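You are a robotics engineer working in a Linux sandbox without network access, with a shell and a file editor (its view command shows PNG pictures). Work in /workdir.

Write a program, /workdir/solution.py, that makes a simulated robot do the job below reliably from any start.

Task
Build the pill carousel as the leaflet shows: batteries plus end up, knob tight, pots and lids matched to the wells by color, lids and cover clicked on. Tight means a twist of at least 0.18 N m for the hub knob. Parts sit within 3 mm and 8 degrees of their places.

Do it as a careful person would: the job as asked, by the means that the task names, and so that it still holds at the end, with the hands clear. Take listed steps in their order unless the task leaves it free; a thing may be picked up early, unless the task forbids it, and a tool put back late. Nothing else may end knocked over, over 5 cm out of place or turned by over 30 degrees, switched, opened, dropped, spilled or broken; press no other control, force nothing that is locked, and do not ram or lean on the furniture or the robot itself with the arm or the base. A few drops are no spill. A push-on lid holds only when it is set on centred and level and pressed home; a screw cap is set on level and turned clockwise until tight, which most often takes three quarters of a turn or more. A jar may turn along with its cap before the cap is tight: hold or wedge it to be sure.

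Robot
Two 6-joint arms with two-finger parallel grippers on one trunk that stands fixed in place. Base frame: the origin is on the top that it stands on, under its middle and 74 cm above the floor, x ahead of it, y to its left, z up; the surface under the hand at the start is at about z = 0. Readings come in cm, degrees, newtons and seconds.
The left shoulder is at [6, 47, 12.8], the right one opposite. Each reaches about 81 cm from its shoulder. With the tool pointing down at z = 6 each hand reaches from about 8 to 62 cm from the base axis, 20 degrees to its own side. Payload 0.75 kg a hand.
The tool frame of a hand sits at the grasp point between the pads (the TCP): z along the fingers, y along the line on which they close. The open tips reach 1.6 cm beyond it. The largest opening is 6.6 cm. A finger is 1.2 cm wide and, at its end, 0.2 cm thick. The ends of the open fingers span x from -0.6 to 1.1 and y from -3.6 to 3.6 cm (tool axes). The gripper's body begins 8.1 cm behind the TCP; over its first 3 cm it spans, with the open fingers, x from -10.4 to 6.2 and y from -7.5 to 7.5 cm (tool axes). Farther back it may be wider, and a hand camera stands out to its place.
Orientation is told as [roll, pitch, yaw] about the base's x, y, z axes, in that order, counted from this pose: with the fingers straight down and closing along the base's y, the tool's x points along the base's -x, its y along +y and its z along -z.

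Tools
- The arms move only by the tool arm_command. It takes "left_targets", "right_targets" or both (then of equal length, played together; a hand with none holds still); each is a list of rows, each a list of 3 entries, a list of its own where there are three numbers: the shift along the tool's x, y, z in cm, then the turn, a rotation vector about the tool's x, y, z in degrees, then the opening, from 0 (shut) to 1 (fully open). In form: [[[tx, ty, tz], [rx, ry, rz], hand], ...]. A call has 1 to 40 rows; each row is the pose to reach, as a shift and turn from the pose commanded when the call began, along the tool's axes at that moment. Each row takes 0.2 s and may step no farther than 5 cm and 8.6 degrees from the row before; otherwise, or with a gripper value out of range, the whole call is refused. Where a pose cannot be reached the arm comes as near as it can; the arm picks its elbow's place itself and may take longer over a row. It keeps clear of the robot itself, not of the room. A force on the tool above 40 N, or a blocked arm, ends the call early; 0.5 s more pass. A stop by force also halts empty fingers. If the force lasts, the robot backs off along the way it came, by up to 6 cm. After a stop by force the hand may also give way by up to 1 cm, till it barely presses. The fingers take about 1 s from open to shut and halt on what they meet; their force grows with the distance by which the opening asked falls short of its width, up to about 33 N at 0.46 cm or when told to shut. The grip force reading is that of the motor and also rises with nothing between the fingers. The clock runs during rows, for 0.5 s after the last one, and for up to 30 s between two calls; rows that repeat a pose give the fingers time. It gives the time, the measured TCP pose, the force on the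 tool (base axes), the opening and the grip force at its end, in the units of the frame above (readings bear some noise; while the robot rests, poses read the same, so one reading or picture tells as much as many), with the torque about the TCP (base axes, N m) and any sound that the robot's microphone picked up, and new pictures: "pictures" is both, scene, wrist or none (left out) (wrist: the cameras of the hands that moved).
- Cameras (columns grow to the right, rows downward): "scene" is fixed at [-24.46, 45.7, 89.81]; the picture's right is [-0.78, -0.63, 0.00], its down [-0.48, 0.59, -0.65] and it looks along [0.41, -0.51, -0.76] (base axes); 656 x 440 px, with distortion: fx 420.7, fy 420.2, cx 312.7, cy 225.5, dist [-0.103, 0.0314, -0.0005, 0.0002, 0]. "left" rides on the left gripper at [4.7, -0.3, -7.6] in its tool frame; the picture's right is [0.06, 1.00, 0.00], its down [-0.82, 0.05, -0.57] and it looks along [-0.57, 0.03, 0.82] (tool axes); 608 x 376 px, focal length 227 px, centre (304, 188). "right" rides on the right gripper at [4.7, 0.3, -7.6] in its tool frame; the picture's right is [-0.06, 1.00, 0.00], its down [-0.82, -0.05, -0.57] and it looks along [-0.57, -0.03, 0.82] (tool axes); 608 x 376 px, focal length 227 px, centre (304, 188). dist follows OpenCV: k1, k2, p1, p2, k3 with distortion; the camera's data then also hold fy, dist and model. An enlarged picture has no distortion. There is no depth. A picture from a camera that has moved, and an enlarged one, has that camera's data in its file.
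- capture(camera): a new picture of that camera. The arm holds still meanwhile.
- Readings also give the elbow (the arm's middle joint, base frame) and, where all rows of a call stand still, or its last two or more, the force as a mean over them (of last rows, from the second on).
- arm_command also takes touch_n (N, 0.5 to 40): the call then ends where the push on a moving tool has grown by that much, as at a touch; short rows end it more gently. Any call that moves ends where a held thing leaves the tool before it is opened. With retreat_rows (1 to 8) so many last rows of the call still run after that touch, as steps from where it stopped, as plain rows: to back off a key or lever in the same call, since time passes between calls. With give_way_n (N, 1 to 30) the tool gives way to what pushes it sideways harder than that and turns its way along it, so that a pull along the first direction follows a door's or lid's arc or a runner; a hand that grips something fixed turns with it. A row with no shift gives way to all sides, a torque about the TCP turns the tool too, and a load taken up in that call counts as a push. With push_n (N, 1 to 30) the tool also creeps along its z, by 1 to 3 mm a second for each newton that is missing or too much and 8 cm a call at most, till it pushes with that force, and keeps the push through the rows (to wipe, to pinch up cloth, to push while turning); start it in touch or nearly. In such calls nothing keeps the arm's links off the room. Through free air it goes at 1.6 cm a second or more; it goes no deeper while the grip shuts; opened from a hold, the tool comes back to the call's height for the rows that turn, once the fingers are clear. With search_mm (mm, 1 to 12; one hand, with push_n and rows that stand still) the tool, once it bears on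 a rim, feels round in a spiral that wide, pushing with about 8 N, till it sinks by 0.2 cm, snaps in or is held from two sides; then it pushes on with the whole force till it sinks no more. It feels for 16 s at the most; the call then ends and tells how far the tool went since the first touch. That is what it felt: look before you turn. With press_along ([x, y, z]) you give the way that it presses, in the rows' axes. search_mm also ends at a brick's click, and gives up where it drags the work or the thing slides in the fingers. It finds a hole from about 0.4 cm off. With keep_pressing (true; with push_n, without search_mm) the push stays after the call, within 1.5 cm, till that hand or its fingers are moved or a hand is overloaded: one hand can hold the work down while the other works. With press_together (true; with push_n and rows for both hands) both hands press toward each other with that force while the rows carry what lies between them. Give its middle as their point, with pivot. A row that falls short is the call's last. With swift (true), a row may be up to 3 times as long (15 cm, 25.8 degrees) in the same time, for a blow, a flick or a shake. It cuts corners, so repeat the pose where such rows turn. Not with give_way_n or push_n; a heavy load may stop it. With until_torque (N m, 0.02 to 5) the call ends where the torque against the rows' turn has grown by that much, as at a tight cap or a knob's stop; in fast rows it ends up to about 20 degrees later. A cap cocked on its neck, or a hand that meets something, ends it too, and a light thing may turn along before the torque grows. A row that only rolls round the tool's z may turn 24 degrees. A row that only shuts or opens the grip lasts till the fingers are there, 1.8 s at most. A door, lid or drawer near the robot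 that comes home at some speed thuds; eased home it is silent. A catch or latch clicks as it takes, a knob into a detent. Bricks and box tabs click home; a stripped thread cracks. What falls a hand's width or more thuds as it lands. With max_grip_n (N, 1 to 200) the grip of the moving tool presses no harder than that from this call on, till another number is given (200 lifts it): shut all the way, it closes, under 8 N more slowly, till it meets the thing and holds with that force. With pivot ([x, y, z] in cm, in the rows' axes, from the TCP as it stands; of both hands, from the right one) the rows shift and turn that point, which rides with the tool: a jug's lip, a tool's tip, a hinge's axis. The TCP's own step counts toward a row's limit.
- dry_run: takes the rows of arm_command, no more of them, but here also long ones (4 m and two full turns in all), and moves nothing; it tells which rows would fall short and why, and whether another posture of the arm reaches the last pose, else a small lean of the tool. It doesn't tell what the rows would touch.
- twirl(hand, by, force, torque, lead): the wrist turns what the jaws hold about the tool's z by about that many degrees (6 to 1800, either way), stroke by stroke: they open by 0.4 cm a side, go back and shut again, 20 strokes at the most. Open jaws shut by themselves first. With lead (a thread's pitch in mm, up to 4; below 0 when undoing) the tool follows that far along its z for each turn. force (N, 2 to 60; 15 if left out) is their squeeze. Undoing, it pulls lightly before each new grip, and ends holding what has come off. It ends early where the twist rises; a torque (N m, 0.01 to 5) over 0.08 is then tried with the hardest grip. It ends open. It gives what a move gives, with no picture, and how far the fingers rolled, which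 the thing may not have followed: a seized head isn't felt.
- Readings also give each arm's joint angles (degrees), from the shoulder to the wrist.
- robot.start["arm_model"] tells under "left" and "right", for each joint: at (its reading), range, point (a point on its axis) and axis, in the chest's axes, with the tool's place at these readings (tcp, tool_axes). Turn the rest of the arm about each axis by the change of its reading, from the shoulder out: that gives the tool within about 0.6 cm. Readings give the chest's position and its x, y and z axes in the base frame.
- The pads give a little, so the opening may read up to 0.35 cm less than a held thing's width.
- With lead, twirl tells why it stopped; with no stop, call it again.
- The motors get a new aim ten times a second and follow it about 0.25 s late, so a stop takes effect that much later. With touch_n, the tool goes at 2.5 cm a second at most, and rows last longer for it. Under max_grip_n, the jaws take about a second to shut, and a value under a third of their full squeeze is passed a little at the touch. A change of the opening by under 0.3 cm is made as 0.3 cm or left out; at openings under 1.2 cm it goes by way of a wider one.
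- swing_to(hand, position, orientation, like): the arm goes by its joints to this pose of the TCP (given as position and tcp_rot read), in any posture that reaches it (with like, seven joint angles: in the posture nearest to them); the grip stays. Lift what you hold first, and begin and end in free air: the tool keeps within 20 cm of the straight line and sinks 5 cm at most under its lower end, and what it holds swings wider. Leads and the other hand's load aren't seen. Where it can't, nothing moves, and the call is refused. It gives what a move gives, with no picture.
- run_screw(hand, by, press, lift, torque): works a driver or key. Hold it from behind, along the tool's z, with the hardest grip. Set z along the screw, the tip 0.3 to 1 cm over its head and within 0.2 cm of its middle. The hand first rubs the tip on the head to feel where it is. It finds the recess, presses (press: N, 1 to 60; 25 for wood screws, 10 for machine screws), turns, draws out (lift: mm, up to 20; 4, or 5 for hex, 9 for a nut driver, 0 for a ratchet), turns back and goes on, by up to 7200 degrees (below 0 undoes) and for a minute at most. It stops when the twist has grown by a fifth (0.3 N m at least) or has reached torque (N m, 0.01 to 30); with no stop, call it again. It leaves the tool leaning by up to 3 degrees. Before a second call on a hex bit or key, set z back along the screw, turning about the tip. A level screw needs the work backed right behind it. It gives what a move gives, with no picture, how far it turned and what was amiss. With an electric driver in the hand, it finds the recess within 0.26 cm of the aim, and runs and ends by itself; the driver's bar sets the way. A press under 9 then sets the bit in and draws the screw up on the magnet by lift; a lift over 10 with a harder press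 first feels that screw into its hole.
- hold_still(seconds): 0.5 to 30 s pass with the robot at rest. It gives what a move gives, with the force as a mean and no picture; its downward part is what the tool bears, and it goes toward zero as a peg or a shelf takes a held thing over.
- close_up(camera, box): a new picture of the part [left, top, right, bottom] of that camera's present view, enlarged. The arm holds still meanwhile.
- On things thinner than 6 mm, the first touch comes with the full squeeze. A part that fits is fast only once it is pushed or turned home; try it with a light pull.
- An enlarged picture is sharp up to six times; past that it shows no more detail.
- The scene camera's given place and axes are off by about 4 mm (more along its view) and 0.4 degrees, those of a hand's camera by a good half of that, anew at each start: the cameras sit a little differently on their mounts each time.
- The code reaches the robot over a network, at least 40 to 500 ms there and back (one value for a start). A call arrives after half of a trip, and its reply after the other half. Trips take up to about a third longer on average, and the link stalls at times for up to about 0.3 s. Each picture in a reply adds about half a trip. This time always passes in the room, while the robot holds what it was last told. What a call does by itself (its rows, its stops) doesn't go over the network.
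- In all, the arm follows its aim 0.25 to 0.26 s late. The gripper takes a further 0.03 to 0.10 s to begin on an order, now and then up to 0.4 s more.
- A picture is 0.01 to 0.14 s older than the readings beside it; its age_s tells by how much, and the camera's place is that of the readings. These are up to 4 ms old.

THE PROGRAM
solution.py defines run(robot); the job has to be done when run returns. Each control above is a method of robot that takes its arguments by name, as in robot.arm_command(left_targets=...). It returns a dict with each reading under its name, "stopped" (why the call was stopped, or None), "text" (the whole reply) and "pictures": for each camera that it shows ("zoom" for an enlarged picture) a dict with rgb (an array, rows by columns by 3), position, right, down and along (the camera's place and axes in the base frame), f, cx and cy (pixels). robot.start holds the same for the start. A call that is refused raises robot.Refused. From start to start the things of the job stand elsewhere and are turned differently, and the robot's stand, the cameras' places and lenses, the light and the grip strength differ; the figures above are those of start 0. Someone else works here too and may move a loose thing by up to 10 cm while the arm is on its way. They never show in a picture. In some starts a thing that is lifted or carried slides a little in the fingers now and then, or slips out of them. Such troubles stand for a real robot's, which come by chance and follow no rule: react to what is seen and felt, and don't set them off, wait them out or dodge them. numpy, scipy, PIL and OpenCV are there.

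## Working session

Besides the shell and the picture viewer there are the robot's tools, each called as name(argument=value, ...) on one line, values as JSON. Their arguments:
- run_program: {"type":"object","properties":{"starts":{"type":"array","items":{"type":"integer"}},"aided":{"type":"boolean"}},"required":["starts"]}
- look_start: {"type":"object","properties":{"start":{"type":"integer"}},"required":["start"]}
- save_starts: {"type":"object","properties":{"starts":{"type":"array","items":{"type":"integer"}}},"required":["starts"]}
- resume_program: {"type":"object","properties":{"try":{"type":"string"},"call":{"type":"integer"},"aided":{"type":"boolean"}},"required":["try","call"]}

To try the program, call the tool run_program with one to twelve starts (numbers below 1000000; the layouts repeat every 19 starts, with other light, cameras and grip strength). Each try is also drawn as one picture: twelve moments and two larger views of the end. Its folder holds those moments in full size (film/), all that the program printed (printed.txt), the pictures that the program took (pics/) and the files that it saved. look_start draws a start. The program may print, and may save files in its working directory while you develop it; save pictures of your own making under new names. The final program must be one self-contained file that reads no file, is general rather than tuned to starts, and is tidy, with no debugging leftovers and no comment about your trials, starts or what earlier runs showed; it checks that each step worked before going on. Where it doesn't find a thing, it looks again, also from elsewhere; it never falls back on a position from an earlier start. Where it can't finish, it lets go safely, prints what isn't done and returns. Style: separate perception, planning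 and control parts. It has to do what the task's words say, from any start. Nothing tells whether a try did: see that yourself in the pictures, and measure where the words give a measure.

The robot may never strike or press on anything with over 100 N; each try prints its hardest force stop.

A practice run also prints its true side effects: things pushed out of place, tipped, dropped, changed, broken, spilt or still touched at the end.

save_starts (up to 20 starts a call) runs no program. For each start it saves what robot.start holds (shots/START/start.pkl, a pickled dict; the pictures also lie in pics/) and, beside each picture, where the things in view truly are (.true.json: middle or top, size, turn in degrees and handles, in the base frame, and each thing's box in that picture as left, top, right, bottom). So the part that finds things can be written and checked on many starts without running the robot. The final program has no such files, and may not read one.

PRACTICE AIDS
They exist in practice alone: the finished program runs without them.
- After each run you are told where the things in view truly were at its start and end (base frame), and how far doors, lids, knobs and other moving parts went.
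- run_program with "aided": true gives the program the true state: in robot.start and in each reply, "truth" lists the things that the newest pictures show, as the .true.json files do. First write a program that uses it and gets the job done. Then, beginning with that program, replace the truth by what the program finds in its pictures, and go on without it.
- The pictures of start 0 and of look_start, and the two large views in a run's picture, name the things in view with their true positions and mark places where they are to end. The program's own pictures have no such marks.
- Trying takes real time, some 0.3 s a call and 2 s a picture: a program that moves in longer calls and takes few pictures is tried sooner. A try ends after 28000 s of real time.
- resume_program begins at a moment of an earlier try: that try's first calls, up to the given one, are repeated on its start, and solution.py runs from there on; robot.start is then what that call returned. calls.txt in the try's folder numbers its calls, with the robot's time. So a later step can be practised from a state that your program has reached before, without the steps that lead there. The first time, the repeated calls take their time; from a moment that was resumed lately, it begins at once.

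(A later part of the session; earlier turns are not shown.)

```bash
cd /workdir && cat src/i_job.py | head -330
```

```text
# ======================================================================================
# The job: getting about and finding things.
# ======================================================================================

VIEWPOINTS = ((48, -60, 0), (44, -10, 10), (32, -10, 10), (26, 10, 0), (14, 40, -10), (14, 0, 0), (14, -80, 0),
              (21, -80, 0), (32, -30, 0))
WIDE = [104, 0, 504, 247]


class Trouble(Exception):
    """A step that can't be done."""


def ball(kind, frame, margin):
    return carry(frame, [0, 0, kind.height / 2]), math.hypot(kind.radius, kind.height / 2) + margin


class Scout:
    """Moves the hands about and keeps the world up to date."""

    def __init__(self, robot):
        self.link, self.world = Link(robot), World()
        self.eyes, self.planner = Eyes(self.link, self.world), Planner(self.world)
        self.arms = {hand: Arm(self.link, self.world.belief, hand) for hand in SIDES}
        self.parked, self.given_up = set(), set()

    def go(self, hand, goal):
        """Bring a hand to a pose, with the other one out of its way."""
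        for other in set(SIDES) - self.parked - {hand}:
            self.park(other)
        self.parked.discard(hand)
        self.drive(hand, goal)

    def drive(self, hand, goal):
        arm, world, goal = self.arms[hand], self.world, within_reach(hand, goal)
        if world.is_holding(hand):
            load = carry(world.held_pose(), outline(world.hold.part.kind))
            arm.travel(self.planner.route(hand, arm.tool, goal, arm.gap, load), 3.2)
        else:
            arm.travel(self.planner.route(hand, arm.tool, goal, max(arm.gap, arm.opening)), 4.2)

    def park(self, hand):
        self.drive(hand, around(hand, 27, -12, 20))
        self.parked.add(hand)

    def view_from(self, hand, tool):
        """A picture from this pose, or from as near it as the hand gets."""
        with contextlib.suppress(Mishap):
            self.go(hand, tool)
        if self.arms[hand].opening < WIDEST and not self.world.is_holding(hand):
            self.arms[hand].set_fingers(WIDEST)
        return self.eyes.take(hand, WIDE)

    def look(self, hand, *balls):
        """An enlarged picture of these (middle, radius) pairs."""
        points = [middle + radius * way for middle, radius in balls for way in np.r_[np.eye(3), -np.eye(3)]]
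        return self.eyes.aim_at(hand, np.array(points), self.arms[hand].tool)

    def find_axis(self, hand):
        """Look at a large part with the hand rolled either way; that tells how far the camera is from its axis."""
        world, foot = self.world, pose(None, shoulder(hand))
        part = min((world.base, world.wheel), key=lambda part: distance(world.pose_of(part), foot))
        frame = world.pose_of(part)
        above = around(hand, min(distance(frame, foot), 46), SIDES[hand] * bearing(hand, frame), 16)
        self.eyes.calibrate(part, [self.view_from(hand, spun(above, twist)) for twist in (90, 0, -90)])
        note('MOUNT', hand, world.belief.state(hand)[12:], np.sqrt(np.diag(world.belief.spread))[world.belief.slots[hand]][12:])  #dev

    def survey(self):
        world, eyes = self.world, self.eyes
        far_side = np.array(list(itertools.product((42, 70), (-35, 45), (0, 26))), float)
        scenes, views = [], {}
        for hand, arm in self.arms.items():
            self.drive(hand, pose(arm.tool[:3, :3], [*arm.tool[:2, 3], max(arm.tool[2, 3], 24)]))
        for hand in SIDES:
            scenes.append(eyes.aim_at('scene', far_side))
            views[hand] = [self.view_from(hand, around(hand, radius, angle, 25, lean))
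                           for radius, angle, lean in VIEWPOINTS]
        left, right = views['left'], views['right']
        eyes.find(LEAFLET, scenes)
        in_turn = [view for pair in zip(left, right) for view in pair]
        for part, order in ((world.base, in_turn), (world.wheel, left[::-1] + right)):
            eyes.find(part.kind, order)
            self.require(part)
            eyes.calibrate(part, left + right + scenes)
        eyes.find(LEAFLET, left[:4] + right[:4])
        for hand in reversed(SIDES):
            self.find_axis(hand)
        for kind in (POT, LID):
            eyes.find(kind, right[::-1] + left)
        for kind in (COVER, KNOB, BATTERY, BUSHING):
            eyes.find(kind, left[::-1] + right)
        note('LOST', [str(part) for part in world.lost()])  #dev

    def search(self, part, patience=None):
        """Look for a lost part, beginning where it was last or where its like are; tells whether it was found."""
        world = self.world
        known = [other for other in world.parts if other.attitude is not None and other.kind is not LEAFLET]
        hints = [part] if part in known else [other for other in known if other.kind is part.kind] or known
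        middle = np.mean([world.pose_of(other)[:2, 3] for other in hints], axis=0) if hints else np.array([30.0, 0.0])
        note('SEARCH', part, middle)  #dev
        for hand, tool in itertools.islice(self.planner.viewpoints(middle), patience):
            view = self.view_from(hand, tool)
            for attitude in part.kind.attitudes:
                self.eyes.find(part.kind, [view], attitude)
                if part.state != 'lost':
                    return True
        return False

    def require(self, part):
        """Find a lost part; if it doesn't show nearby, it may have been taken for one of its like."""
        if part.state == 'lost' and not self.search(part, 6):
            for other in self.world.parts:
                if other.kind is part.kind and other.state == 'loose':
                    other.state = 'lost'
            if not self.search(part):
                raise Trouble(f'the {part} is nowhere to be seen')

    def find_lost(self, needed):
        """Look everywhere for the lost parts that are needed now, and briefly for those that might be in the way."""
        for part in self.world.lost():
            if part in needed:
                self.require(part)
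            elif part.state == 'lost' and part not in self.given_up | {self.world.leaflet} and not self.search(part, 9):
                self.given_up.add(part)


# ======================================================================================
# The job: taking parts and putting them in their places.
# ======================================================================================

POT_ORDER = ('green', 'yellow', 'orange', 'red', 'pink', 'purple', 'blue')
LARGE = (COVER, WHEEL)
CLICK_FORCES = (17, 22, 27, 31)
LIGHT_GRIP, FIRM_GRIP = 20, 200
THREAD_PITCH = 0.125
TWIST_WANTED, TWIST_ENOUGH, TWIST_SNUG = 0.47, 0.40, 0.26


class Builder(Scout):
    """`move` is the move under way; `setbacks` counts the mishaps with its part, `mishaps` those in this grip."""

    def __init__(self, robot):
        super().__init__(robot)
        self.move, self.setbacks, self.mishaps = None, 0, 0

    @property
    def arm(self):
        return self.arms[self.move.hand]

    @property
    def load(self):
        return self.world.hold.part

    @property
    def load_pose(self):
        return self.arm.tool @ self.world.held_pose()

    @property
    def foot(self):
        """The middle of the held part's underside, in the tool's axes."""
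        return self.world.held_pose()[:3, 3]

    def steps(self):
        """The parts and their seats in the leaflet's order."""
        world, base, wheel = self.world, self.world.base, self.world.wheel
        for battery, hole in zip(world.batteries, CELL_HOLES):
            yield battery, Seat(base, standing(*hole, 2.4), 2.0, HOLDER_TOP - 2.4, 0.05, (base,))
        yield world.cover, Seat(base, standing(13.72, 0, 3.2), 4.3, HOLDER_TOP - 3.2, 0.07, (base, *world.batteries))
        yield world.bushing, Seat(base, standing(0, 0, DECK), 4.8, PIN_TOP - DECK, 0.07, (base, world.cover))
        yield wheel, Seat(base, standing(0, 0, 2.4), 4.6, 3.6, 0.06, (base, world.bushing))
        yield world.knob, Seat(base, standing(0, 0, 6.05), 1.0, PIN_TOP - 6.05, 0.06, (wheel,))
        for colour in POT_ORDER:
            well = standing(*WELLS[colour], WELL_FLOOR)
            yield world.pots[colour], Seat(wheel, well, 1.6, WELL_RIM - WELL_FLOOR, 0.08, (wheel,))
        for colour in POT_ORDER:
            pot = world.pots[colour]
            yield world.lids[colour], Seat(pot, standing(0, 0, 2.5), 1.3, 0.9, 0.06, (wheel, pot))

    # ---------------------------------------------------------------- taking

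    def sight(self, part):
        """Make sure from above that a part and its neighbours are where they were."""
        world, eyes = self.world, self.eyes
        view = eyes.take(self.move.hand, WIDE)
        world.belief.loosen(part, [0.6, 0.6, 4])
        gone = [] if eyes.observe(view, part, 1.5) else [part]
        neighbours = [other for other in world.parts if other.state == 'loose' and other is not part]
        gone += eyes.missing(eyes.correct(view), neighbours)
        for other in gone:
            other.state = 'lost'
        if gone:
            raise Mishap(f'the {gone[0]} is not where it was')

    def close_on(self, part, force):
        """Shut the fingers on a part as planned, at the place where it shows now."""
        kind, world, arm, take = part.kind, self.world, self.arm, self.move.take
        planned = world.pose_of(part)
        arm.opening = min(kind.width + 2 * take.play, WIDEST)
        self.go(arm.hand, shifted(take.tool, (kind.bite + (9 if kind is WHEEL else 4.5)) * UP))
        self.sight(part)
        frame = world.pose_of(part)
        if kind.period or is_lying(frame):
            grip = frame @ inverse(planned) @ take.tool
        else:
            grip = shifted(take.tool, frame[:3, 3] - planned[:3, 3])
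        self.planner.failed.append(take.tool)
        if not arm.reaches(shifted(grip, -0.7 * UP)):
            raise Mishap(f'the {part} is out of reach that way')
        tips = np.array([0, 0, TIP])
        arm.slide(shifted(grip, (kind.bite + 2) * UP), shifted(grip, (kind.bite + 0.5) * UP), pace=1.0)
        arm.line_up(tips, carry(grip, tips) + (kind.bite + 0.5) * UP, 0.1 if kind is KNOB else take.play / 3.5, 3)
        arm.slide(grip)
        for _ in range(3):
            if not -0.35 < arm.tool[2, 3] - grip[2, 3] < 0.17:
                arm.dip(tips, carry(grip, tips)[2] - 0.05)
        arm.set_fingers(0, max_grip_n=force)
        note('   gripped', part, 'gap', arm.gap, arm.reading('finger_force'), 'off', arm.tool[:3, 3] - grip[:3, 3])  #dev

    def pick(self, part):
        kind = part.kind
        self.close_on(part, FIRM_GRIP)
        if not self.fits_fingers(kind):
            part.state = 'lost'
            raise Mishap(f'the fingers missed the {part}')
        held = inverse(self.arm.tool) @ self.world.pose_of(part)
        held[1, 3] -= carry(held, [0, 0, kind.height - kind.bite / 2])[1]
        self.world.take_hold(self.move.hand, part, held)
        self.planner.failed.clear()
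        self.mishaps = 0

    def fits_fingers(self, kind):
        return self.arm.opening == 0 and -0.55 < self.arm.gap - kind.width < 0.2

    def tool_for(self, goal, height=0.0):
        """The tool's pose that has the held part so far above its goal, turned as planned as far as the part allows."""
        kind, back = self.load.kind, inverse(self.world.held_pose())
        spare = wrap(tool_yaw(self.move.leave.tool) - tool_yaw(goal @ back))
        if kind is WHEEL or is_lying(goal):
            spare = 0
        elif kind.period:
            spare -= wrap(spare, kind.period)
        return shifted(spun(goal, spare), height * UP) @ back

    def check_load(self, goal):
        """Measure the held part in a picture that also shows its goal; returns the picture."""
        part, before = self.load, self.load_pose
        if not self.fits_fingers(part.kind):
            raise Mishap(f'the {part} has left the fingers')
        view = self.look(self.move.hand, ball(part.kind, before, 0.3), (goal[:3, 3], part.kind.radius + 2.5))
        if not self.eyes.measure_hold(view, 0.07 + 0.02 * self.setbacks):
            raise Mishap(f'the {part} does not show between the fingers')
        after = self.load_pose
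        if np.linalg.norm(after[:3, 3] - before[:3, 3]) > 0.5 or angle_between(after[:3, 2], before[:3, 2]) > 4:
            raise Mishap(f'the {part} has slid in the fingers')
        return view

    def check_seat(self, seat, view, shift):
        """Measure a seat that may have shifted by about so much; tells whether any of its marks showed."""
        self.world.belief.unsettle(seat.marks[-1], shift)
        return any([self.eyes.observe(view, mark, 0.5 + 3 * shift) for mark in seat.marks])

    # ---------------------------------------------------------------- leaving

    def let_go(self, goal, carrier=None):
        """Open the fingers on a part that rests at about this pose and lift them clear of it."""
        arm, part, kind = self.arm, self.load, self.load.kind
        if not self.is_on_pin():
            arm.relax()
        tool, frame = arm.tool, self.load_pose
        arm.set_fingers(min(kind.width + 2 * min(self.move.leave.play, 0.6), WIDEST))
        rest = spun(pose(goal[:3, :3], [*frame[:2, 3], goal[2, 3]]), yaw_of(frame) - yaw_of(goal))
        self.world.belief.place(part, rest, 0.15, carrier)
        part.state, self.world.hold = 'loose', None
        top = shifted(tool, (kind.bite + (9 if kind is WHEEL else 3.5)) * UP)
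        arm.slide(shifted(tool, (kind.bite + 0.5) * UP), within_reach(arm.hand, top), pace=0.8)

    def set_down(self):
        arm, spot = self.arm, self.move.stop
        self.go(arm.hand, self.tool_for(spot, 2.0))
        if self.mishaps < 5:
            self.check_load(spot)
        arm.slide(self.tool_for(spot, 0.8), self.tool_for(spot, -0.15), pace=0.4)
        if self.load_pose[2, 3] > spot[2, 3] + 0.5 and self.mishaps < 5:
            raise Mishap(f'something lies under the {self.load}')
        self.let_go(spot)

    def preview(self, seat):
        """Look at a seat with the hand as it will stand there, before a large part hides it."""
        view = self.view_from(self.move.hand, shifted(self.move.leave.tool, (seat.clear + 2) * UP))
        if not self.check_seat(seat, view, 0.25):
            self.find_again(seat)

    def approach(self, seat):
        """Carry the held part over its seat."""
        hand, goal = self.move.hand, self.world.seat_pose(seat)
        self.go(hand, self.tool_for(goal, seat.clear + 1.6))
        view = self.check_load(goal)
        if self.load.kind in LARGE:
            self.check_seat(seat, view, 0.05)
        elif not self.check_seat(seat, view, 0.25) and not self.check_seat(seat, self.eyes.take(hand), 0.25):
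            self.find_again(seat)

    def find_again(self, seat):
        """Look for a seat from higher up, else count the base as lost; either way the move must be planned anew."""
        base = self.world.base
        for hand, tool in itertools.islice(self.planner.viewpoints(self.world.pose_of(base)[:2, 3]), 3):
            view = self.view_from(hand, shifted(tool, 5 * UP))
            self.world.belief.loosen(base, [2, 2, 6])
            if self.eyes.observe(view, seat.marks[0], 4.0, VAGUE, (-8, 0, 8)):
                break
        else:
            base.state = 'lost'
        raise Mishap(f'the {seat.carrier} was not where it had been')

    def enter(self, seat):
        """Bring the held part into the mouth of its seat."""
        arm, world = self.arm, self.world
        for attempt, nudge in enumerate((0, 0.07, -0.07)):
            goal = world.seat_pose(seat)
            joints = world.belief.read_joints(arm.hand, self.tool_for(goal, seat.mouth))
            joints = arm.dipped(joints, self.foot, goal[2, 3] + seat.mouth + 0.3)
            hover = world.belief.true_tool(arm.hand, tool_at(arm.hand, joints))
            arm.slide(*([] if attempt else [shifted(hover, (seat.clear + 0.5 - seat.mouth) * UP)]), hover)
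            self.check_seat(seat, self.check_load(goal), 0.07)
            mouth = world.seat_pose(seat)[:3, 3] + seat.mouth * UP + nudge * hover[:3, 0] * [1, 1, 0]
            if not 0.12 < self.load_pose[2, 3] - mouth[2] < 0.6:
                arm.dip(self.foot, mouth[2] + 0.3)
            if arm.line_up(self.foot, mouth, seat.tolerance) < 3 * seat.tolerance and self.sinks(mouth[2]):
```

```bash
cd /workdir && cat src/i_job.py | tail -n +331
```

```text
                return
            arm.dip(self.foot, mouth[2] + 0.5)
        raise Mishap(f'the {self.load} does not go in')

    def sinks(self, level):
        """Lower the held part; tells whether it gets below this level. The knob can't before it is turned."""
        for depth in (0.55, 0.9):
            self.arm.dip(self.foot, level - depth)
            note('   ENTRY', self.load, depth, self.load_pose[2, 3] - level, self.load_pose[:3, 3], 'F', self.arm.reading('contact_force'), 'stretch', stretch(self.arm.hand, self.arm.tool), self.link.sounds)  #dev
            if self.load.kind is KNOB or self.load_pose[2, 3] < level - 0.55 * depth:
                return True
        return False

    def click(self, part):
        """Press ever harder with the shut fingers on the middle of a part that has been set on, until it snaps."""
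        arm, spot = self.arm, carry(self.world.pose_of(part), [0, 0, part.kind.height + 0.25])
        tip, axes = lowest_tip(arm.tool), arm.tool[:3, :3]
        arm.set_fingers(0)
        arm.slide(pose(axes, spot - axes @ tip + 1.6 * UP), pose(axes, spot - axes @ tip + 0.7 * UP))
        arm.line_up(tip, spot, 0.15, 3)
        arm.dip(tip, spot[2] - 0.15)
        for force in CLICK_FORCES:
            if not self.link.heard_click():
                arm.press(tip, force)
        arm.relax()
        arm.slide(within_reach(arm.hand, shifted(arm.tool, 3 * UP)))
        if not self.link.heard_click():
            raise Mishap(f'the {part} does not click on')

    def is_on_pin(self):
        """Whether the hand is at the knob, and the knob so low on its pin that the thread may have caught."""
        return (self.load.kind is KNOB and distance(self.load_pose, self.world.pose_of(self.world.base)) < 1.5
                and self.load_pose[2, 3] < PIN_TOP + 0.1)

    def tighten(self, seat):
        """Screw the knob down stroke by stroke with a light grip, then nip it up with a firm one."""
        arm, side, level, twist = self.arm, SIDES[self.move.hand], self.load_pose[2, 3], 0.0
        arm.press(self.foot, 2)
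        for _ in range(13):
            begin = arm.joints[5]
            twist = 0.0 if twist < TWIST_SNUG and self.runs_freely() else self.nip_up()
            if twist > TWIST_ENOUGH:
                return
            level = max(level - THREAD_PITCH * abs(arm.joints[5] - begin) / 360, self.world.seat_pose(seat)[2, 3])
            arm.set_fingers(WIDEST)
            arm.roll(side * arm.joints[5] - 155, 23.5)
            self.check_seat(seat, self.eyes.take(arm.hand, WIDE), 0.3)
            arm.slide(pose(pointing(tool_yaw(arm.tool)), [*self.world.seat_pose(seat)[:2, 3], level + self.foot[2]]))
            arm.set_fingers(0, max_grip_n=LIGHT_GRIP)
            if not self.fits_fingers(KNOB):
                raise Mishap('the knob has come off its pin')
        raise Trouble('the knob does not get tight')

    def runs_freely(self):
        """Turn the knob as far as the wrist goes; tells whether it got there without meeting resistance."""
        arm = self.arm
        try:
            arm.roll(SIDES[arm.hand] * arm.joints[5] + 150, 18, until_torque=0.1, max_grip_n=LIGHT_GRIP)
        except Mishap:
            return False
        note('   stroke', 'z', self.load_pose[:3, 3], arm.reading('ft_torque'), arm.gap)  #dev
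        arm.relax()
        return True

    def nip_up(self):
        """Turn on in small steps; returns the twist that was reached, with the wrist's own friction in it."""
        arm, last, best = self.arm, 0.0, 0.0
        arm.roll(1.0, 1.0, max_grip_n=FIRM_GRIP)
        for _ in range(20):
            if best < TWIST_WANTED and abs(arm.joints[5]) < 169 and self.fits_fingers(KNOB):
                arm.roll(2.0, 2.0)
                twist = arm.reading('ft_torque')[2]
                last, best = twist, max(best, (twist + last) / 2)
                note('   nip', arm.reading('ft_torque'), arm.joints[5] - joints_for(arm.hand, arm.aim)[5], arm.gap, self.link.sounds)  #dev
        return best

    def insert(self, seat):
        part, world, arm = self.load, self.world, self.arm
        self.link.sounds = ''
        if not self.is_on_pin():
            self.approach(seat)
            self.enter(seat)
        goal = world.seat_pose(seat)
        if part.kind is KNOB:
            checkpoint(self, 'knob down')  #dev
            self.tighten(seat)
        elif part.kind is not LID:
            arm.slide(self.tool_for(goal, 0.15 if part.kind is COVER else -0.2), pace=0.45)
            if self.load_pose[2, 3] > goal[2, 3] + (0.9 if part.kind is COVER else 0.5):
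                raise Mishap(f'the {part} does not go home')
        note('   HOME', part, self.load_pose[:3, 3] - goal[:3, 3])  #dev
        self.let_go(goal, seat.carrier)
        if part.kind is not KNOB:
            self.confirm(part, seat)
        self.finish(part)

    def finish(self, part):
        if part.kind in (COVER, LID) and not self.link.heard_click():
            self.click(part)
        part.state = 'fitted'

    def confirm(self, part, seat):
        """See that a part sits in its seat, if need be from several sides."""
        world, hand = self.world, self.move.hand
        for swing in (0, 40, -80):
            if swing:
                self.go(hand, spun(shifted(self.arm.tool, 1.5 * UP), swing))
            view = self.look(hand, ball(part.kind, world.seat_pose(seat), 3))
            self.check_seat(seat, view, 0.1)
            frame = self.eyes.measure_seated(view, part)
            note('   FITTED', part, None if frame is None else (inverse(world.seat_pose(seat)) @ frame)[:3, 3], None if frame is None else yaw_of(inverse(world.seat_pose(seat)) @ frame))  #dev
            if frame is not None and is_home(part.kind, inverse(world.seat_pose(seat)) @ frame):
                return
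        if frame is None:
            part.state = 'lost'
        else:
            world.belief.place(part, frame, 0.3)
        raise Mishap(f'the {part} does not sit in its place')

    # ---------------------------------------------------------------- the whole

    def back_off(self):
        """See whether the part is still held, and rise a little; the knob is not pulled off its pin."""
        arm = self.arm
        if self.world.hold and self.is_on_pin():
            self.let_go(standing(*self.load_pose[:3, 3]), self.world.wheel)
        if self.world.hold:
            arm.set_fingers(0, max_grip_n=FIRM_GRIP)
            if not self.fits_fingers(self.load.kind):
                self.world.belief.place(self.load, standing(*self.load_pose[:2, 3], 0, yaw_of(self.load_pose)))
                self.load.state, self.world.hold = 'lost', None
        if arm.opening == 0 and not self.world.hold:
            arm.set_fingers(max(arm.gap + 1.2, 3.0))
        arm.slide(within_reach(arm.hand, shifted(arm.tool, 3 * UP)))

    def recover(self, part, seat):
        """Get clear after a mishap; a part that has left the fingers over its seat may be in it, or have dragged it."""
        world, was_held = self.world, part.state == 'held'
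        self.back_off()
        if was_held and part.state != 'held' and distance(world.pose_of(part), world.seat_pose(seat)) < 2.5:
            world.belief.place(part, shifted(world.seat_pose(seat), 0.3 * (part.kind is KNOB) * UP), 0.15, seat.carrier)
            part.state = 'loose'
            self.arm.set_fingers(WIDEST)
            self.check_seat(seat, self.eyes.take(self.move.hand, WIDE), 1.0)
            if part.kind is not KNOB:
                self.confirm(part, seat)
                self.finish(part)

    def advance(self, part, seat):
        """Make the next move that brings a part toward its seat."""
        world = self.world
        self.find_lost([part, *seat.carrier.stack])
        if part.state == 'held':
            regrip = self.mishaps > 2
            self.move = self.planner.onward(self.move.hand, part, world.held_pose(), world.seat_pose(seat), regrip)
        else:
            self.move = self.planner.move(part, world.seat_pose(seat))
        if self.move.cost == math.inf:
            raise Trouble(f'no hand gets the {part} to its place')
        note('MOVE', part, self.move.hand, 'cost', self.move.cost, 'lean', lean_of(self.move.leave.tool), 'twist', self.move.take.tool is not None and twist_of(self.move.hand, self.move.take.tool), twist_of(self.move.hand, self.move.leave.tool), 'play', self.move.take.play, self.move.leave.play, 'stop', None if self.move.stop is None else self.move.stop[:2, 3])  #dev
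        if part.state != 'held':
            if part.kind in LARGE and self.move.stop is None:
                self.preview(seat)
            self.pick(part)
        if self.move.stop is None:
            self.insert(seat)
        else:
            self.set_down()

    def install(self, part, seat):
        upset, self.setbacks = False, 0
        for _ in range(24):
            try:
                if upset and self.move:
                    self.recover(part, seat)
                else:
                    self.advance(part, seat)
                upset = False
            except Mishap as mishap:
                note('MISHAP', mishap, self.link.sounds)  #dev
                print(f'Setback with the {part}: {mishap}.')
                upset, self.setbacks, self.mishaps = True, self.setbacks + 1, self.mishaps + 1
            if part.state == 'fitted':
                return
        raise Trouble(f'the {part} could not be fitted')

    def inspect(self):
        """Look the carousel over; returns those of its outer parts that don't show in their places."""
        world = self.world
        unseen = [world.base, world.cover, world.wheel, world.knob, *world.lids.values()]
        world.belief.loosen(world.base, [0.3, 0.3, 2])
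        world.belief.loosen(world.wheel, [0.05, 0.05, 4])
        for hand, tool in itertools.islice(self.planner.viewpoints(world.pose_of(world.wheel)[:2, 3]), 3):
            view = self.view_from(hand, shifted(tool, 5 * UP))
            unseen = [part for part in unseen
                      if not self.eyes.observe(view, part, 1.0, yaws=(-6, 0, 6) if part.kind is WHEEL else (0,))]
            note('INSPECT', [str(part) for part in unseen], world.belief.state(world.wheel))  #dev
            if not unseen:
                break
        return unseen

    def turn_wheel(self, angle):
        """Lead the wheel round by one of its lids; the pot's play in the well takes up a degree."""
        self.move, lid = self.planner.handle(self.world.lids.values())
        hub = self.world.pose_of(self.world.wheel)
        with contextlib.suppress(Mishap):
            self.close_on(lid, LIGHT_GRIP)
            swing = hub @ standing(0, 0, 0, angle + math.copysign(1, angle)) @ inverse(hub)
            self.arm.slide(swing @ self.arm.tool, pace=0.2)
        self.back_off()

    def true_up(self):
        """The wheel spins freely, so the work may have turned it."""
        world = self.world
        for tries_left in (3, 2, 1, 0):
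            unseen = self.inspect()
            stray = yaw_of(inverse(world.pose_of(world.base)) @ world.pose_of(world.wheel))
            if abs(stray) < 3 or not tries_left:
                break
            self.turn_wheel(-stray)
        if abs(stray) > 6:
            raise Trouble('the wheel does not turn back to its place')
        if unseen:
            raise Trouble(f'the {unseen[0]} does not show in its place')

    def build(self):
        if not self.world.lost(BASE): self.survey = lambda: None  #dev
        self.survey()
        for part, seat in self.steps():
            if part.state != 'fitted':
                checkpoint(self, str(part))  #dev
                self.install(part, seat)
        checkpoint(self, 'all in')  #dev
        self.true_up()

    def put_away(self):
        """Leave the held part on the free table, or else on whatever is under it."""
        self.back_off()
        if self.world.hold:
            self.mishaps = math.inf
            self.move = self.planner.onward(self.move.hand, self.load, self.world.held_pose(), None, True)
            if self.move.cost < math.inf:
                self.set_down()
            else:
                self.arm.lower_until_touch()
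                self.arm.set_fingers(WIDEST)
                self.load.state, self.world.hold = 'lost', None

    def withdraw(self):
        """Let go of whatever is held and take both hands away."""
        for _ in range(5):
            with contextlib.suppress(Mishap):
                if self.world.hold:
                    self.put_away()
                for hand in sorted(set(SIDES) - self.parked):
                    self.park(hand)
                return


def run(robot):
    job = Builder(robot)
    restore(job)  #dev
    try:
        job.build()
        print('The carousel is built.')
    except Exception as trouble:
        note(_traceback.format_exc())  #dev
        left = [str(part) for part, _ in job.steps() if part.state != 'fitted']
        print(f'Stopped: {trouble}. Not fitted: {", ".join(left) or "nothing"}.')
    job.withdraw()
```

```bash
cd /workdir && cat src/g_plan.py
```

```text
# ======================================================================================
# Planning: which hand takes a part, how it is turned, and which way it goes.
# ======================================================================================

PRECISE_STRETCH, FULL_STRETCH = 58.6, 59.8
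LEANS, ODD_LEANS, STEEP_LEANS = (0, 10, 20, 28, -10), (36, -20, -30), (53, 60, -30, -38)
RELAY_COST = 3.0
PLAY = (0.9, 0.6, 0.35)


@dataclass(frozen=True)
class Way:
    """How a part is held: by which hand, at what lean, and how far beside and above the usual place."""
    hand: str
    lean: float = 0.0
    beside: float = 0.0
    above: float = 0.0

    @property
    def cost(self):
        return abs(self.lean) / 10 + (self.lean < 0) + abs(self.beside) / 3 + 2 * self.above


@dataclass
class Grasp:
    """One end of a move: the tool's pose, and how far each finger stands off the part while open."""
    cost: float = math.inf
    tool: np.ndarray = None
    play: float = 0.0


@dataclass
class Move:
    """`stop` is a resting pose on the way to the seat, or None if the move ends there."""
    hand: str = ''
    take: Grasp = None
    leave: Grasp = None
    stop: np.ndarray = None
    cost: float = math.inf


def bearing(hand, frame):
    return heading(frame[:3, 3] - shoulder(hand))


def tool_yaw(tool):
    return heading(tool[:3, 1]) - 90


def lean_of(tool):
    return math.degrees(math.atan2(-tool[2, 0], -tool[2, 2]))


def twist_of(hand, tool):
    return wrap(tool_yaw(tool) - bearing(hand, tool))


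def around(hand, radius, angle, z, lean=0.0):
    """A tool pose that points away from the shoulder; positive angles are on the arm's outer side."""
    angle *= SIDES[hand]
    return pose(pointing(angle, lean), [*(shoulder(hand)[:2] + radius * spin(2, angle)[:2, 0]), z])


def within_reach(hand, tool):
    wrist = tool[:3, 3] - HAND * tool[:3, 2] - shoulder(hand)
    excess = math.hypot(*wrist[:2]) - math.sqrt(max(FULL_STRETCH ** 2 - wrist[2] ** 2, 0))
    return shifted(tool, -max(excess, 0) * unit(wrist * [1, 1, 0]))


def grip_pose(kind, point, yaw, way):
    """The tool's pose with the fingertips' pads at this point."""
    axes = pointing(yaw, way.lean)
    pads = [0 if kind is KNOB else 0.2, 0, TIP - 0.15 - 0.5 * math.sin(math.radians(abs(way.lean)))]
    return pose(axes, point + spin(2, yaw) @ [way.beside, 0, way.above] - axes @ pads)


def grip_point(kind, frame):
    if is_lying(frame):
        return carry(frame, [0, 0, 0.62 * kind.height]) + max(1.15 - kind.radius, 0) * UP
    return carry(frame, [0, 0, kind.height - kind.bite + 0.15])


def cheapest(options):
    return min(options, key=lambda option: option.cost)


def outline(kind):
    """Points on a part's outside."""
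    if kind is COVER:
        return np.array(list(itertools.product((-2.36, 0, 2.36), np.linspace(-4.36, 4.36, 5), (0, 4.47))))
    top = WELL_RIM if kind is WHEEL else kind.height
    foot = circle(kind.radius, 0, count=int(8 + 4 * kind.radius))
    return np.r_[foot, circle(kind.radius, top, count=12), [[0, 0, 0]]]


class Planner:
    """`failed` holds the grasps that have been tried in vain since the last one that worked."""

    def __init__(self, world):
        self.world, self.failed = world, []

    def obstacles(self, near, within, but=()):
        return [(FIXTURES, UPRIGHT), *self.world.solids(near, within, but)]

    @staticmethod
    def room(points, obstacles):
        """How far each point is from the table and the obstacles."""
        room = points[:, 2].copy()
        for shape, frame in obstacles:
            room = np.minimum(room, shape.distances(carry(inverse(frame), points)))
        return room

    def grasp_at(self, hand, kind, tool, obstacles):
        """What it costs to bring the hand down to this pose and to open or shut it there."""
        raised = shifted(tool, 3 * UP)
        joints = joints_for(hand, tool)
        if stretch(hand, raised) > PRECISE_STRETCH or (joints < LEAST_JOINTS).any() or (joints > MOST_JOINTS).any():
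            return Grasp()
        cramp = max(18 - np.linalg.norm((tool[:3, 3] - HAND * tool[:3, 2] - shoulder(hand))[:2]), 0)
        strain = max(stretch(hand, raised) - 54, 0) ** 2 / 20 + cramp ** 2 / 20 + abs(twist_of(hand, tool)) / 150
        strain += max(25 - joints[4], 0) / 20
        strain += 6 * sum(distance(tool, other) < 1 and angle_apart(tool, other) < 12 for other in self.failed)
        best = Grasp()
        for play in PLAY:
            points, needs = hand_points(min(kind.width + 2 * play, WIDEST))
            low = carry(tool, points)
            spare = self.room(np.r_[low, low + 6 * UP], obstacles) - np.tile(needs, 2)
            spare[:len(low)] += (low[:, 2] < 0.6) * 0.3
            berth = self.berth(hand, tool, points)
            cost = strain + PLAY[0] - play + 4 * max(0.5 - spare.min(), 0) + 4 * max(1.2 - berth, 0)
            if spare.min() > 0 and berth > -0.7 and cost < best.cost:
                best = Grasp(cost, tool, play)
            if (spare.min() > 0.5 and berth > 1.2) or spare.min() < -0.8:
                break
        return best

    def berth(self, hand, tool, points):
        """How far these points of a hand stay from the space about the arm's foot that the robot refuses to enter."""
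        if distance(tool, pose(None, shoulder(hand))) > 28:
            return math.inf
        return KEEP_OUT.distances(carry(tool_at(hand, self.world.belief.read_joints(hand, tool)), points)).min()

    def grasps(self, part, frame, way):
        """The grasps of a part at this pose, by their yaw relative to it."""
        obstacles = self.obstacles(frame[:3, 3], 16, [part])
        yaws = (0, 180) if is_lying(frame) else (90, 270) if part.kind is COVER else range(0, 360, 15)
        point = grip_point(part.kind, frame)
        tools = [grip_pose(part.kind, point, yaw_of(frame) + yaw, way) for yaw in yaws]
        return [self.grasp_at(way.hand, part.kind, tool, obstacles) for tool in tools]

    def release(self, hand, part, held, goal):
        """The cheapest way to leave a part, held as it is, at its goal."""
        obstacles = self.obstacles(goal[:3, 3], 16, [part])
        step = 360 if part.kind is WHEEL or is_lying(goal) else part.kind.period or 15
        tools = [spun(goal, yaw) @ inverse(held) for yaw in np.arange(0, 360, step)]
        return cheapest(self.grasp_at(hand, part.kind, tool, obstacles) for tool in tools)

    @staticmethod
    def pair(kind, way, takes, leaves):
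        """The cheapest move from these grasps at its two ends; the wheel must be held the same way at both."""
        pairs = zip(takes, leaves) if kind is WHEEL else [(cheapest(takes), cheapest(leaves))]
        return cheapest(Move(way.hand, take, leave, None, take.cost + leave.cost + way.cost) for take, leave in pairs)

    def takes(self, part, frame, leans):
        """The possible grasps of a part at this pose with these leans, each with its hand, the cheapest first."""
        ways = itertools.starmap(Way, itertools.product(SIDES, leans))
        options = [(take, way.hand) for way in ways for take in self.grasps(part, frame, way)]
        return sorted((option for option in options if option[0].cost < math.inf), key=lambda option: option[0].cost)

    def raising_takes(self, part, frame):
        """The grasps of a lying part that lean toward its foot so far that it can be stood up."""
        options = self.takes(part, frame, STEEP_LEANS)
        return [(take, hand) for take, hand in options if take.tool[:3, 2] @ frame[:3, 2] < 0]

    def aside(self, hand, part, held, attitude, take=Grasp(0.0)):
        """The cheapest move that leaves a held part on the free table; if lying, then where it can be stood up from."""
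        best, yaws = Move(), range(0, 360, 45 if is_lying(attitude) else 360)
        for spot, yaw in itertools.product(self.free_spots(part, hand, count=12), yaws):
            rest = spun(spot, yaw) @ attitude
            leave = self.release(hand, part, held, rest)
            effort = leave.cost
            if is_lying(rest) and effort < math.inf:
                effort += min((take.cost for take, _ in self.raising_takes(part, rest)), default=math.inf)
            best = cheapest([best, Move(hand, take, leave, rest, take.cost + effort + RELAY_COST * is_lying(rest))])
            if effort < 1:
                break
        return best

    def onward(self, hand, part, held, goal, regrip):
        """The move for a part that is in the hand: to its goal if that can be, else to where it can be gripped anew."""
        askew = part.kind is KNOB and (angle_between(held[:3, 2], -UP) > 4 or abs(held[0, 3]) > 0.5)
        leave = Grasp() if regrip or askew else self.release(hand, part, held, goal)
        if leave.cost < math.inf and angle_between(leave.tool[:3, 2], -UP) < 35 and lean_of(leave.tool) > -15:
            return Move(hand, Grasp(0.0), leave, None, leave.cost)
        return cheapest(self.aside(hand, part, held, attitude) for attitude in part.kind.attitudes)

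    def righting(self, part):
        """The next move that gets a lying part on its foot; it may first have to be laid where the hand can lean."""
        start = self.world.pose_of(part)
        for attitude, takes in ((UPRIGHT, self.raising_takes(part, start)),
                                (part.kind.lying, self.takes(part, start, LEANS + ODD_LEANS))):
            moves = [self.aside(hand, part, inverse(take.tool) @ start, attitude, take) for take, hand in takes[:4]]
            best = cheapest([Move(), *moves])
            if best.cost < math.inf:
                break
        return best

    def move(self, part, goal):
        """The next move that brings a part toward its goal, by way of a free spot if that is better."""
        kind, start = part.kind, self.world.pose_of(part)
        if is_lying(start):
            return self.righting(part)
        direct = [Way(hand, lean) for hand in SIDES for lean in ((0,) if kind is KNOB else LEANS)]
        makeshift = itertools.product(SIDES, LEANS + ODD_LEANS, *(((0, -2.8, 2.8), (0, 0.9)) if kind is COVER else ()))
        takes = {way: self.grasps(part, start, way) for way in itertools.starmap(Way, makeshift)}
        leaves = {way: self.grasps(part, goal, way) for way in direct}
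        best = cheapest(self.pair(kind, way, takes[way], leaves[way]) for way in direct)
        first, second = (min(ends, key=lambda way: cheapest(ends[way]).cost + way.cost) for ends in (takes, leaves))
        least = cheapest(takes[first]).cost + first.cost + cheapest(leaves[second]).cost + second.cost
        for spot in self.free_spots(part, first.hand, second.hand) if least + RELAY_COST < best.cost else ():
            move = self.pair(kind, first, takes[first], self.grasps(part, spot, first))
            onward = self.pair(kind, second, self.grasps(part, spot, second), leaves[second])
            if move.cost + onward.cost + RELAY_COST < best.cost:
                best = Move(move.hand, move.take, move.leave, spot, move.cost + onward.cost + RELAY_COST)
        return best

    def handle(self, lids):
        """The easiest move that takes hold of one of these lids, and that lid."""
        options = []
        for way, lid in itertools.product((Way(hand, lean) for hand in SIDES for lean in (0, 20)), lids):
            take = cheapest(self.grasps(lid, self.world.pose_of(lid), way))
            options.append((Move(way.hand, take, take, None, take.cost + way.cost), lid))
        return min(options, key=lambda option: option[0].cost)

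    def free_spots(self, part, *hands, count=6):
        """Resting poses on the free table that these hands reach with ease, the best first."""
        grid = np.array([(x, y, 0) for x in np.arange(6, 50, 1.5) for y in np.arange(-45, 46, 1.5)])
        room = self.world.room_at(grid, [part]) - part.kind.radius
        spans = np.array([np.linalg.norm(grid[:, :2] - shoulder(hand)[:2], axis=1) for hand in hands])
        high = self.room(grid + 9 * UP, self.obstacles(grid.mean(0), 70, [part]))
        merit = (np.minimum(room, 4) + 0.3 * np.minimum(high, 8)
                 - 0.5 * np.maximum(spans - 49, 0).sum(0) - 0.3 * np.maximum(22 - spans, 0).sum(0)
                 - 0.02 * np.linalg.norm(grid - self.world.pose_of(part)[:3, 3], axis=1))
        spots = []
        for k in np.argsort(-merit):
            spot = pose(None, grid[k])
            if room[k] > 1.2 and len(spots) < count and all(distance(spot, other) > 4 for other in spots):
                spots.append(spun(spot, np.mean([bearing(hand, spot) for hand in hands]) + 90))
        return spots

    @staticmethod
    def viewpoints(middle):
        """Hands and their poses for looking at a place from three sides, and then at the table around it."""
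        grid = sorted((np.array(place, float) for place in itertools.product((10, 26, 42, 58), range(-63, 64, 18))),
                      key=lambda place: np.linalg.norm(place - middle))
        for place, twist in [(middle, 0), (middle, 70), (middle, -70)] + [(place, 0) for place in grid]:
            hand = 'left' if place[1] > 0 else 'right'
            away = place - shoulder(hand)[:2]
            if np.linalg.norm(away) > 8:
                yaw, reach = heading(away) + twist, np.linalg.norm(away)
                axes = pointing(yaw, np.clip(1.5 * (reach - 50), 0, 18) * (twist == 0))
                spot = shoulder(hand)[:2] + unit(away) * np.clip(reach - 4 * (twist == 0), 17, 48)
                yield hand, pose(axes, [*spot, 17])

    def route(self, hand, start, goal, gap, load=None):
        """Tool poses from start to goal. The hand doesn't swing round while it leans steeply: the wrist could flip."""
        eased = [pose(pointing(tool_yaw(tool), 20), tool[:3, 3] + 3 * UP)
                 for tool in (start, goal) if lean_of(tool) > 40]
        stops = [start, *eased, goal]
        return [tool for a, b in zip(stops, stops[1:]) for tool in self.leg(hand, a, b, gap, load)]

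    def leg(self, hand, start, goal, gap, load):
        """Tool poses from start to goal that keep the hand, and the points of its load, clear of everything."""
        points, needs = hand_points(gap)
        if load is not None:
            points, needs = np.r_[points, load], np.r_[needs, np.full(len(load), 0.1)]
        middle = (start[:3, 3] + goal[:3, 3]) / 2
        obstacles = [(KEEP_OUT, UPRIGHT), *self.obstacles(middle, distance(start, goal) / 2 + 30)]
        best = (-math.inf, None)
        for lift, bow in itertools.product((0, 2, 4, 6, 8, 11, 14, 18, 22), (0, None, 0.25, -0.25)):
            path = self.arch(hand, start, goal, min(start[2, 3], goal[2, 3]) + lift, bow)
            room = self.room(np.vstack([carry(tool, points) for tool in path]), obstacles)
            spare = (room.reshape(len(path), -1) - needs).min(1)
            gone = np.r_[0, np.cumsum(np.linalg.norm(np.diff([tool[:3, 3] for tool in path], axis=0), axis=1))]
            wanted = np.minimum(1.6, np.minimum(spare[0] + 0.15 * gone, spare[-1] + 0.15 * (gone[-1] - gone)))
            midway = path[len(path) // 3:-len(path) // 3]
            cramped = max(0, 15 - min(distance(tool, pose(None, shoulder(hand))) for tool in midway))
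            merit = (spare - wanted).min() - 0.1 * cramped
            if merit > best[0] + 0.05:
                best = (merit, path)
            if merit > -0.1:
                break
        if best[0] < -0.1: note('   tight route', best[0])  #dev
        return best[1]

    @staticmethod
    def arch(hand, start, goal, height, bow):
        """A path that rises to a height, crosses and comes down.

        It bulges by `bow` times its length or, without one, curves about the shoulder.
        """
        ends, foot = np.array([start[:3, 3], goal[:3, 3]]), shoulder(hand) * [1, 1, 0]
        radii = np.linalg.norm(ends[:, :2] - foot[:2], axis=1)
        bearings = [bearing(hand, tool) for tool in (start, goal)]
        twists = [twist_of(hand, tool) for tool in (start, goal)]
        leans = [turn_vector(spin(2, -tool_yaw(tool)) @ tool[:3, :3] @ TOOL_DOWN) for tool in (start, goal)]
        span = max(distance(start, goal), abs(twists[1] - twists[0]) / 5, np.linalg.norm(leans[1] - leans[0]) / 4, 1.0)
        path = []
        for t in np.linspace(0, 1, int(span / 1.5) + 2):
            straight = ends[0] + t * (ends[1] - ends[0])
            curved = foot + np.interp(t, (0, 1), radii) * spin(2, np.interp(t, (0, 1), bearings))[:, 0]
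            place = curved if bow is None else straight + bow * math.sin(math.pi * t) * np.cross(UP, ends[1] - ends[0])
            yaw = heading(place - foot) + np.interp(t, (0, 1), twists)
            axes = spin(2, yaw) @ turn(leans[0] + t * (leans[1] - leans[0])) @ TOOL_DOWN
            path.append(pose(axes, [*place[:2], height if height > min(ends[:, 2]) else straight[2]]))
        for k, tool in enumerate(path):
            along = span * k / (len(path) - 1)
            tool[2, 3] = max(tool[2, 3], start[2, 3] - 0.7 * along, goal[2, 3] - 0.7 * (span - along))
        path = [start, *steps_between(start, path[0], 1.5), *path[1:], *steps_between(path[-1], goal, 1.5)]
        return [start, *(within_reach(hand, tool) for tool in path[1:-1]), goal]
```

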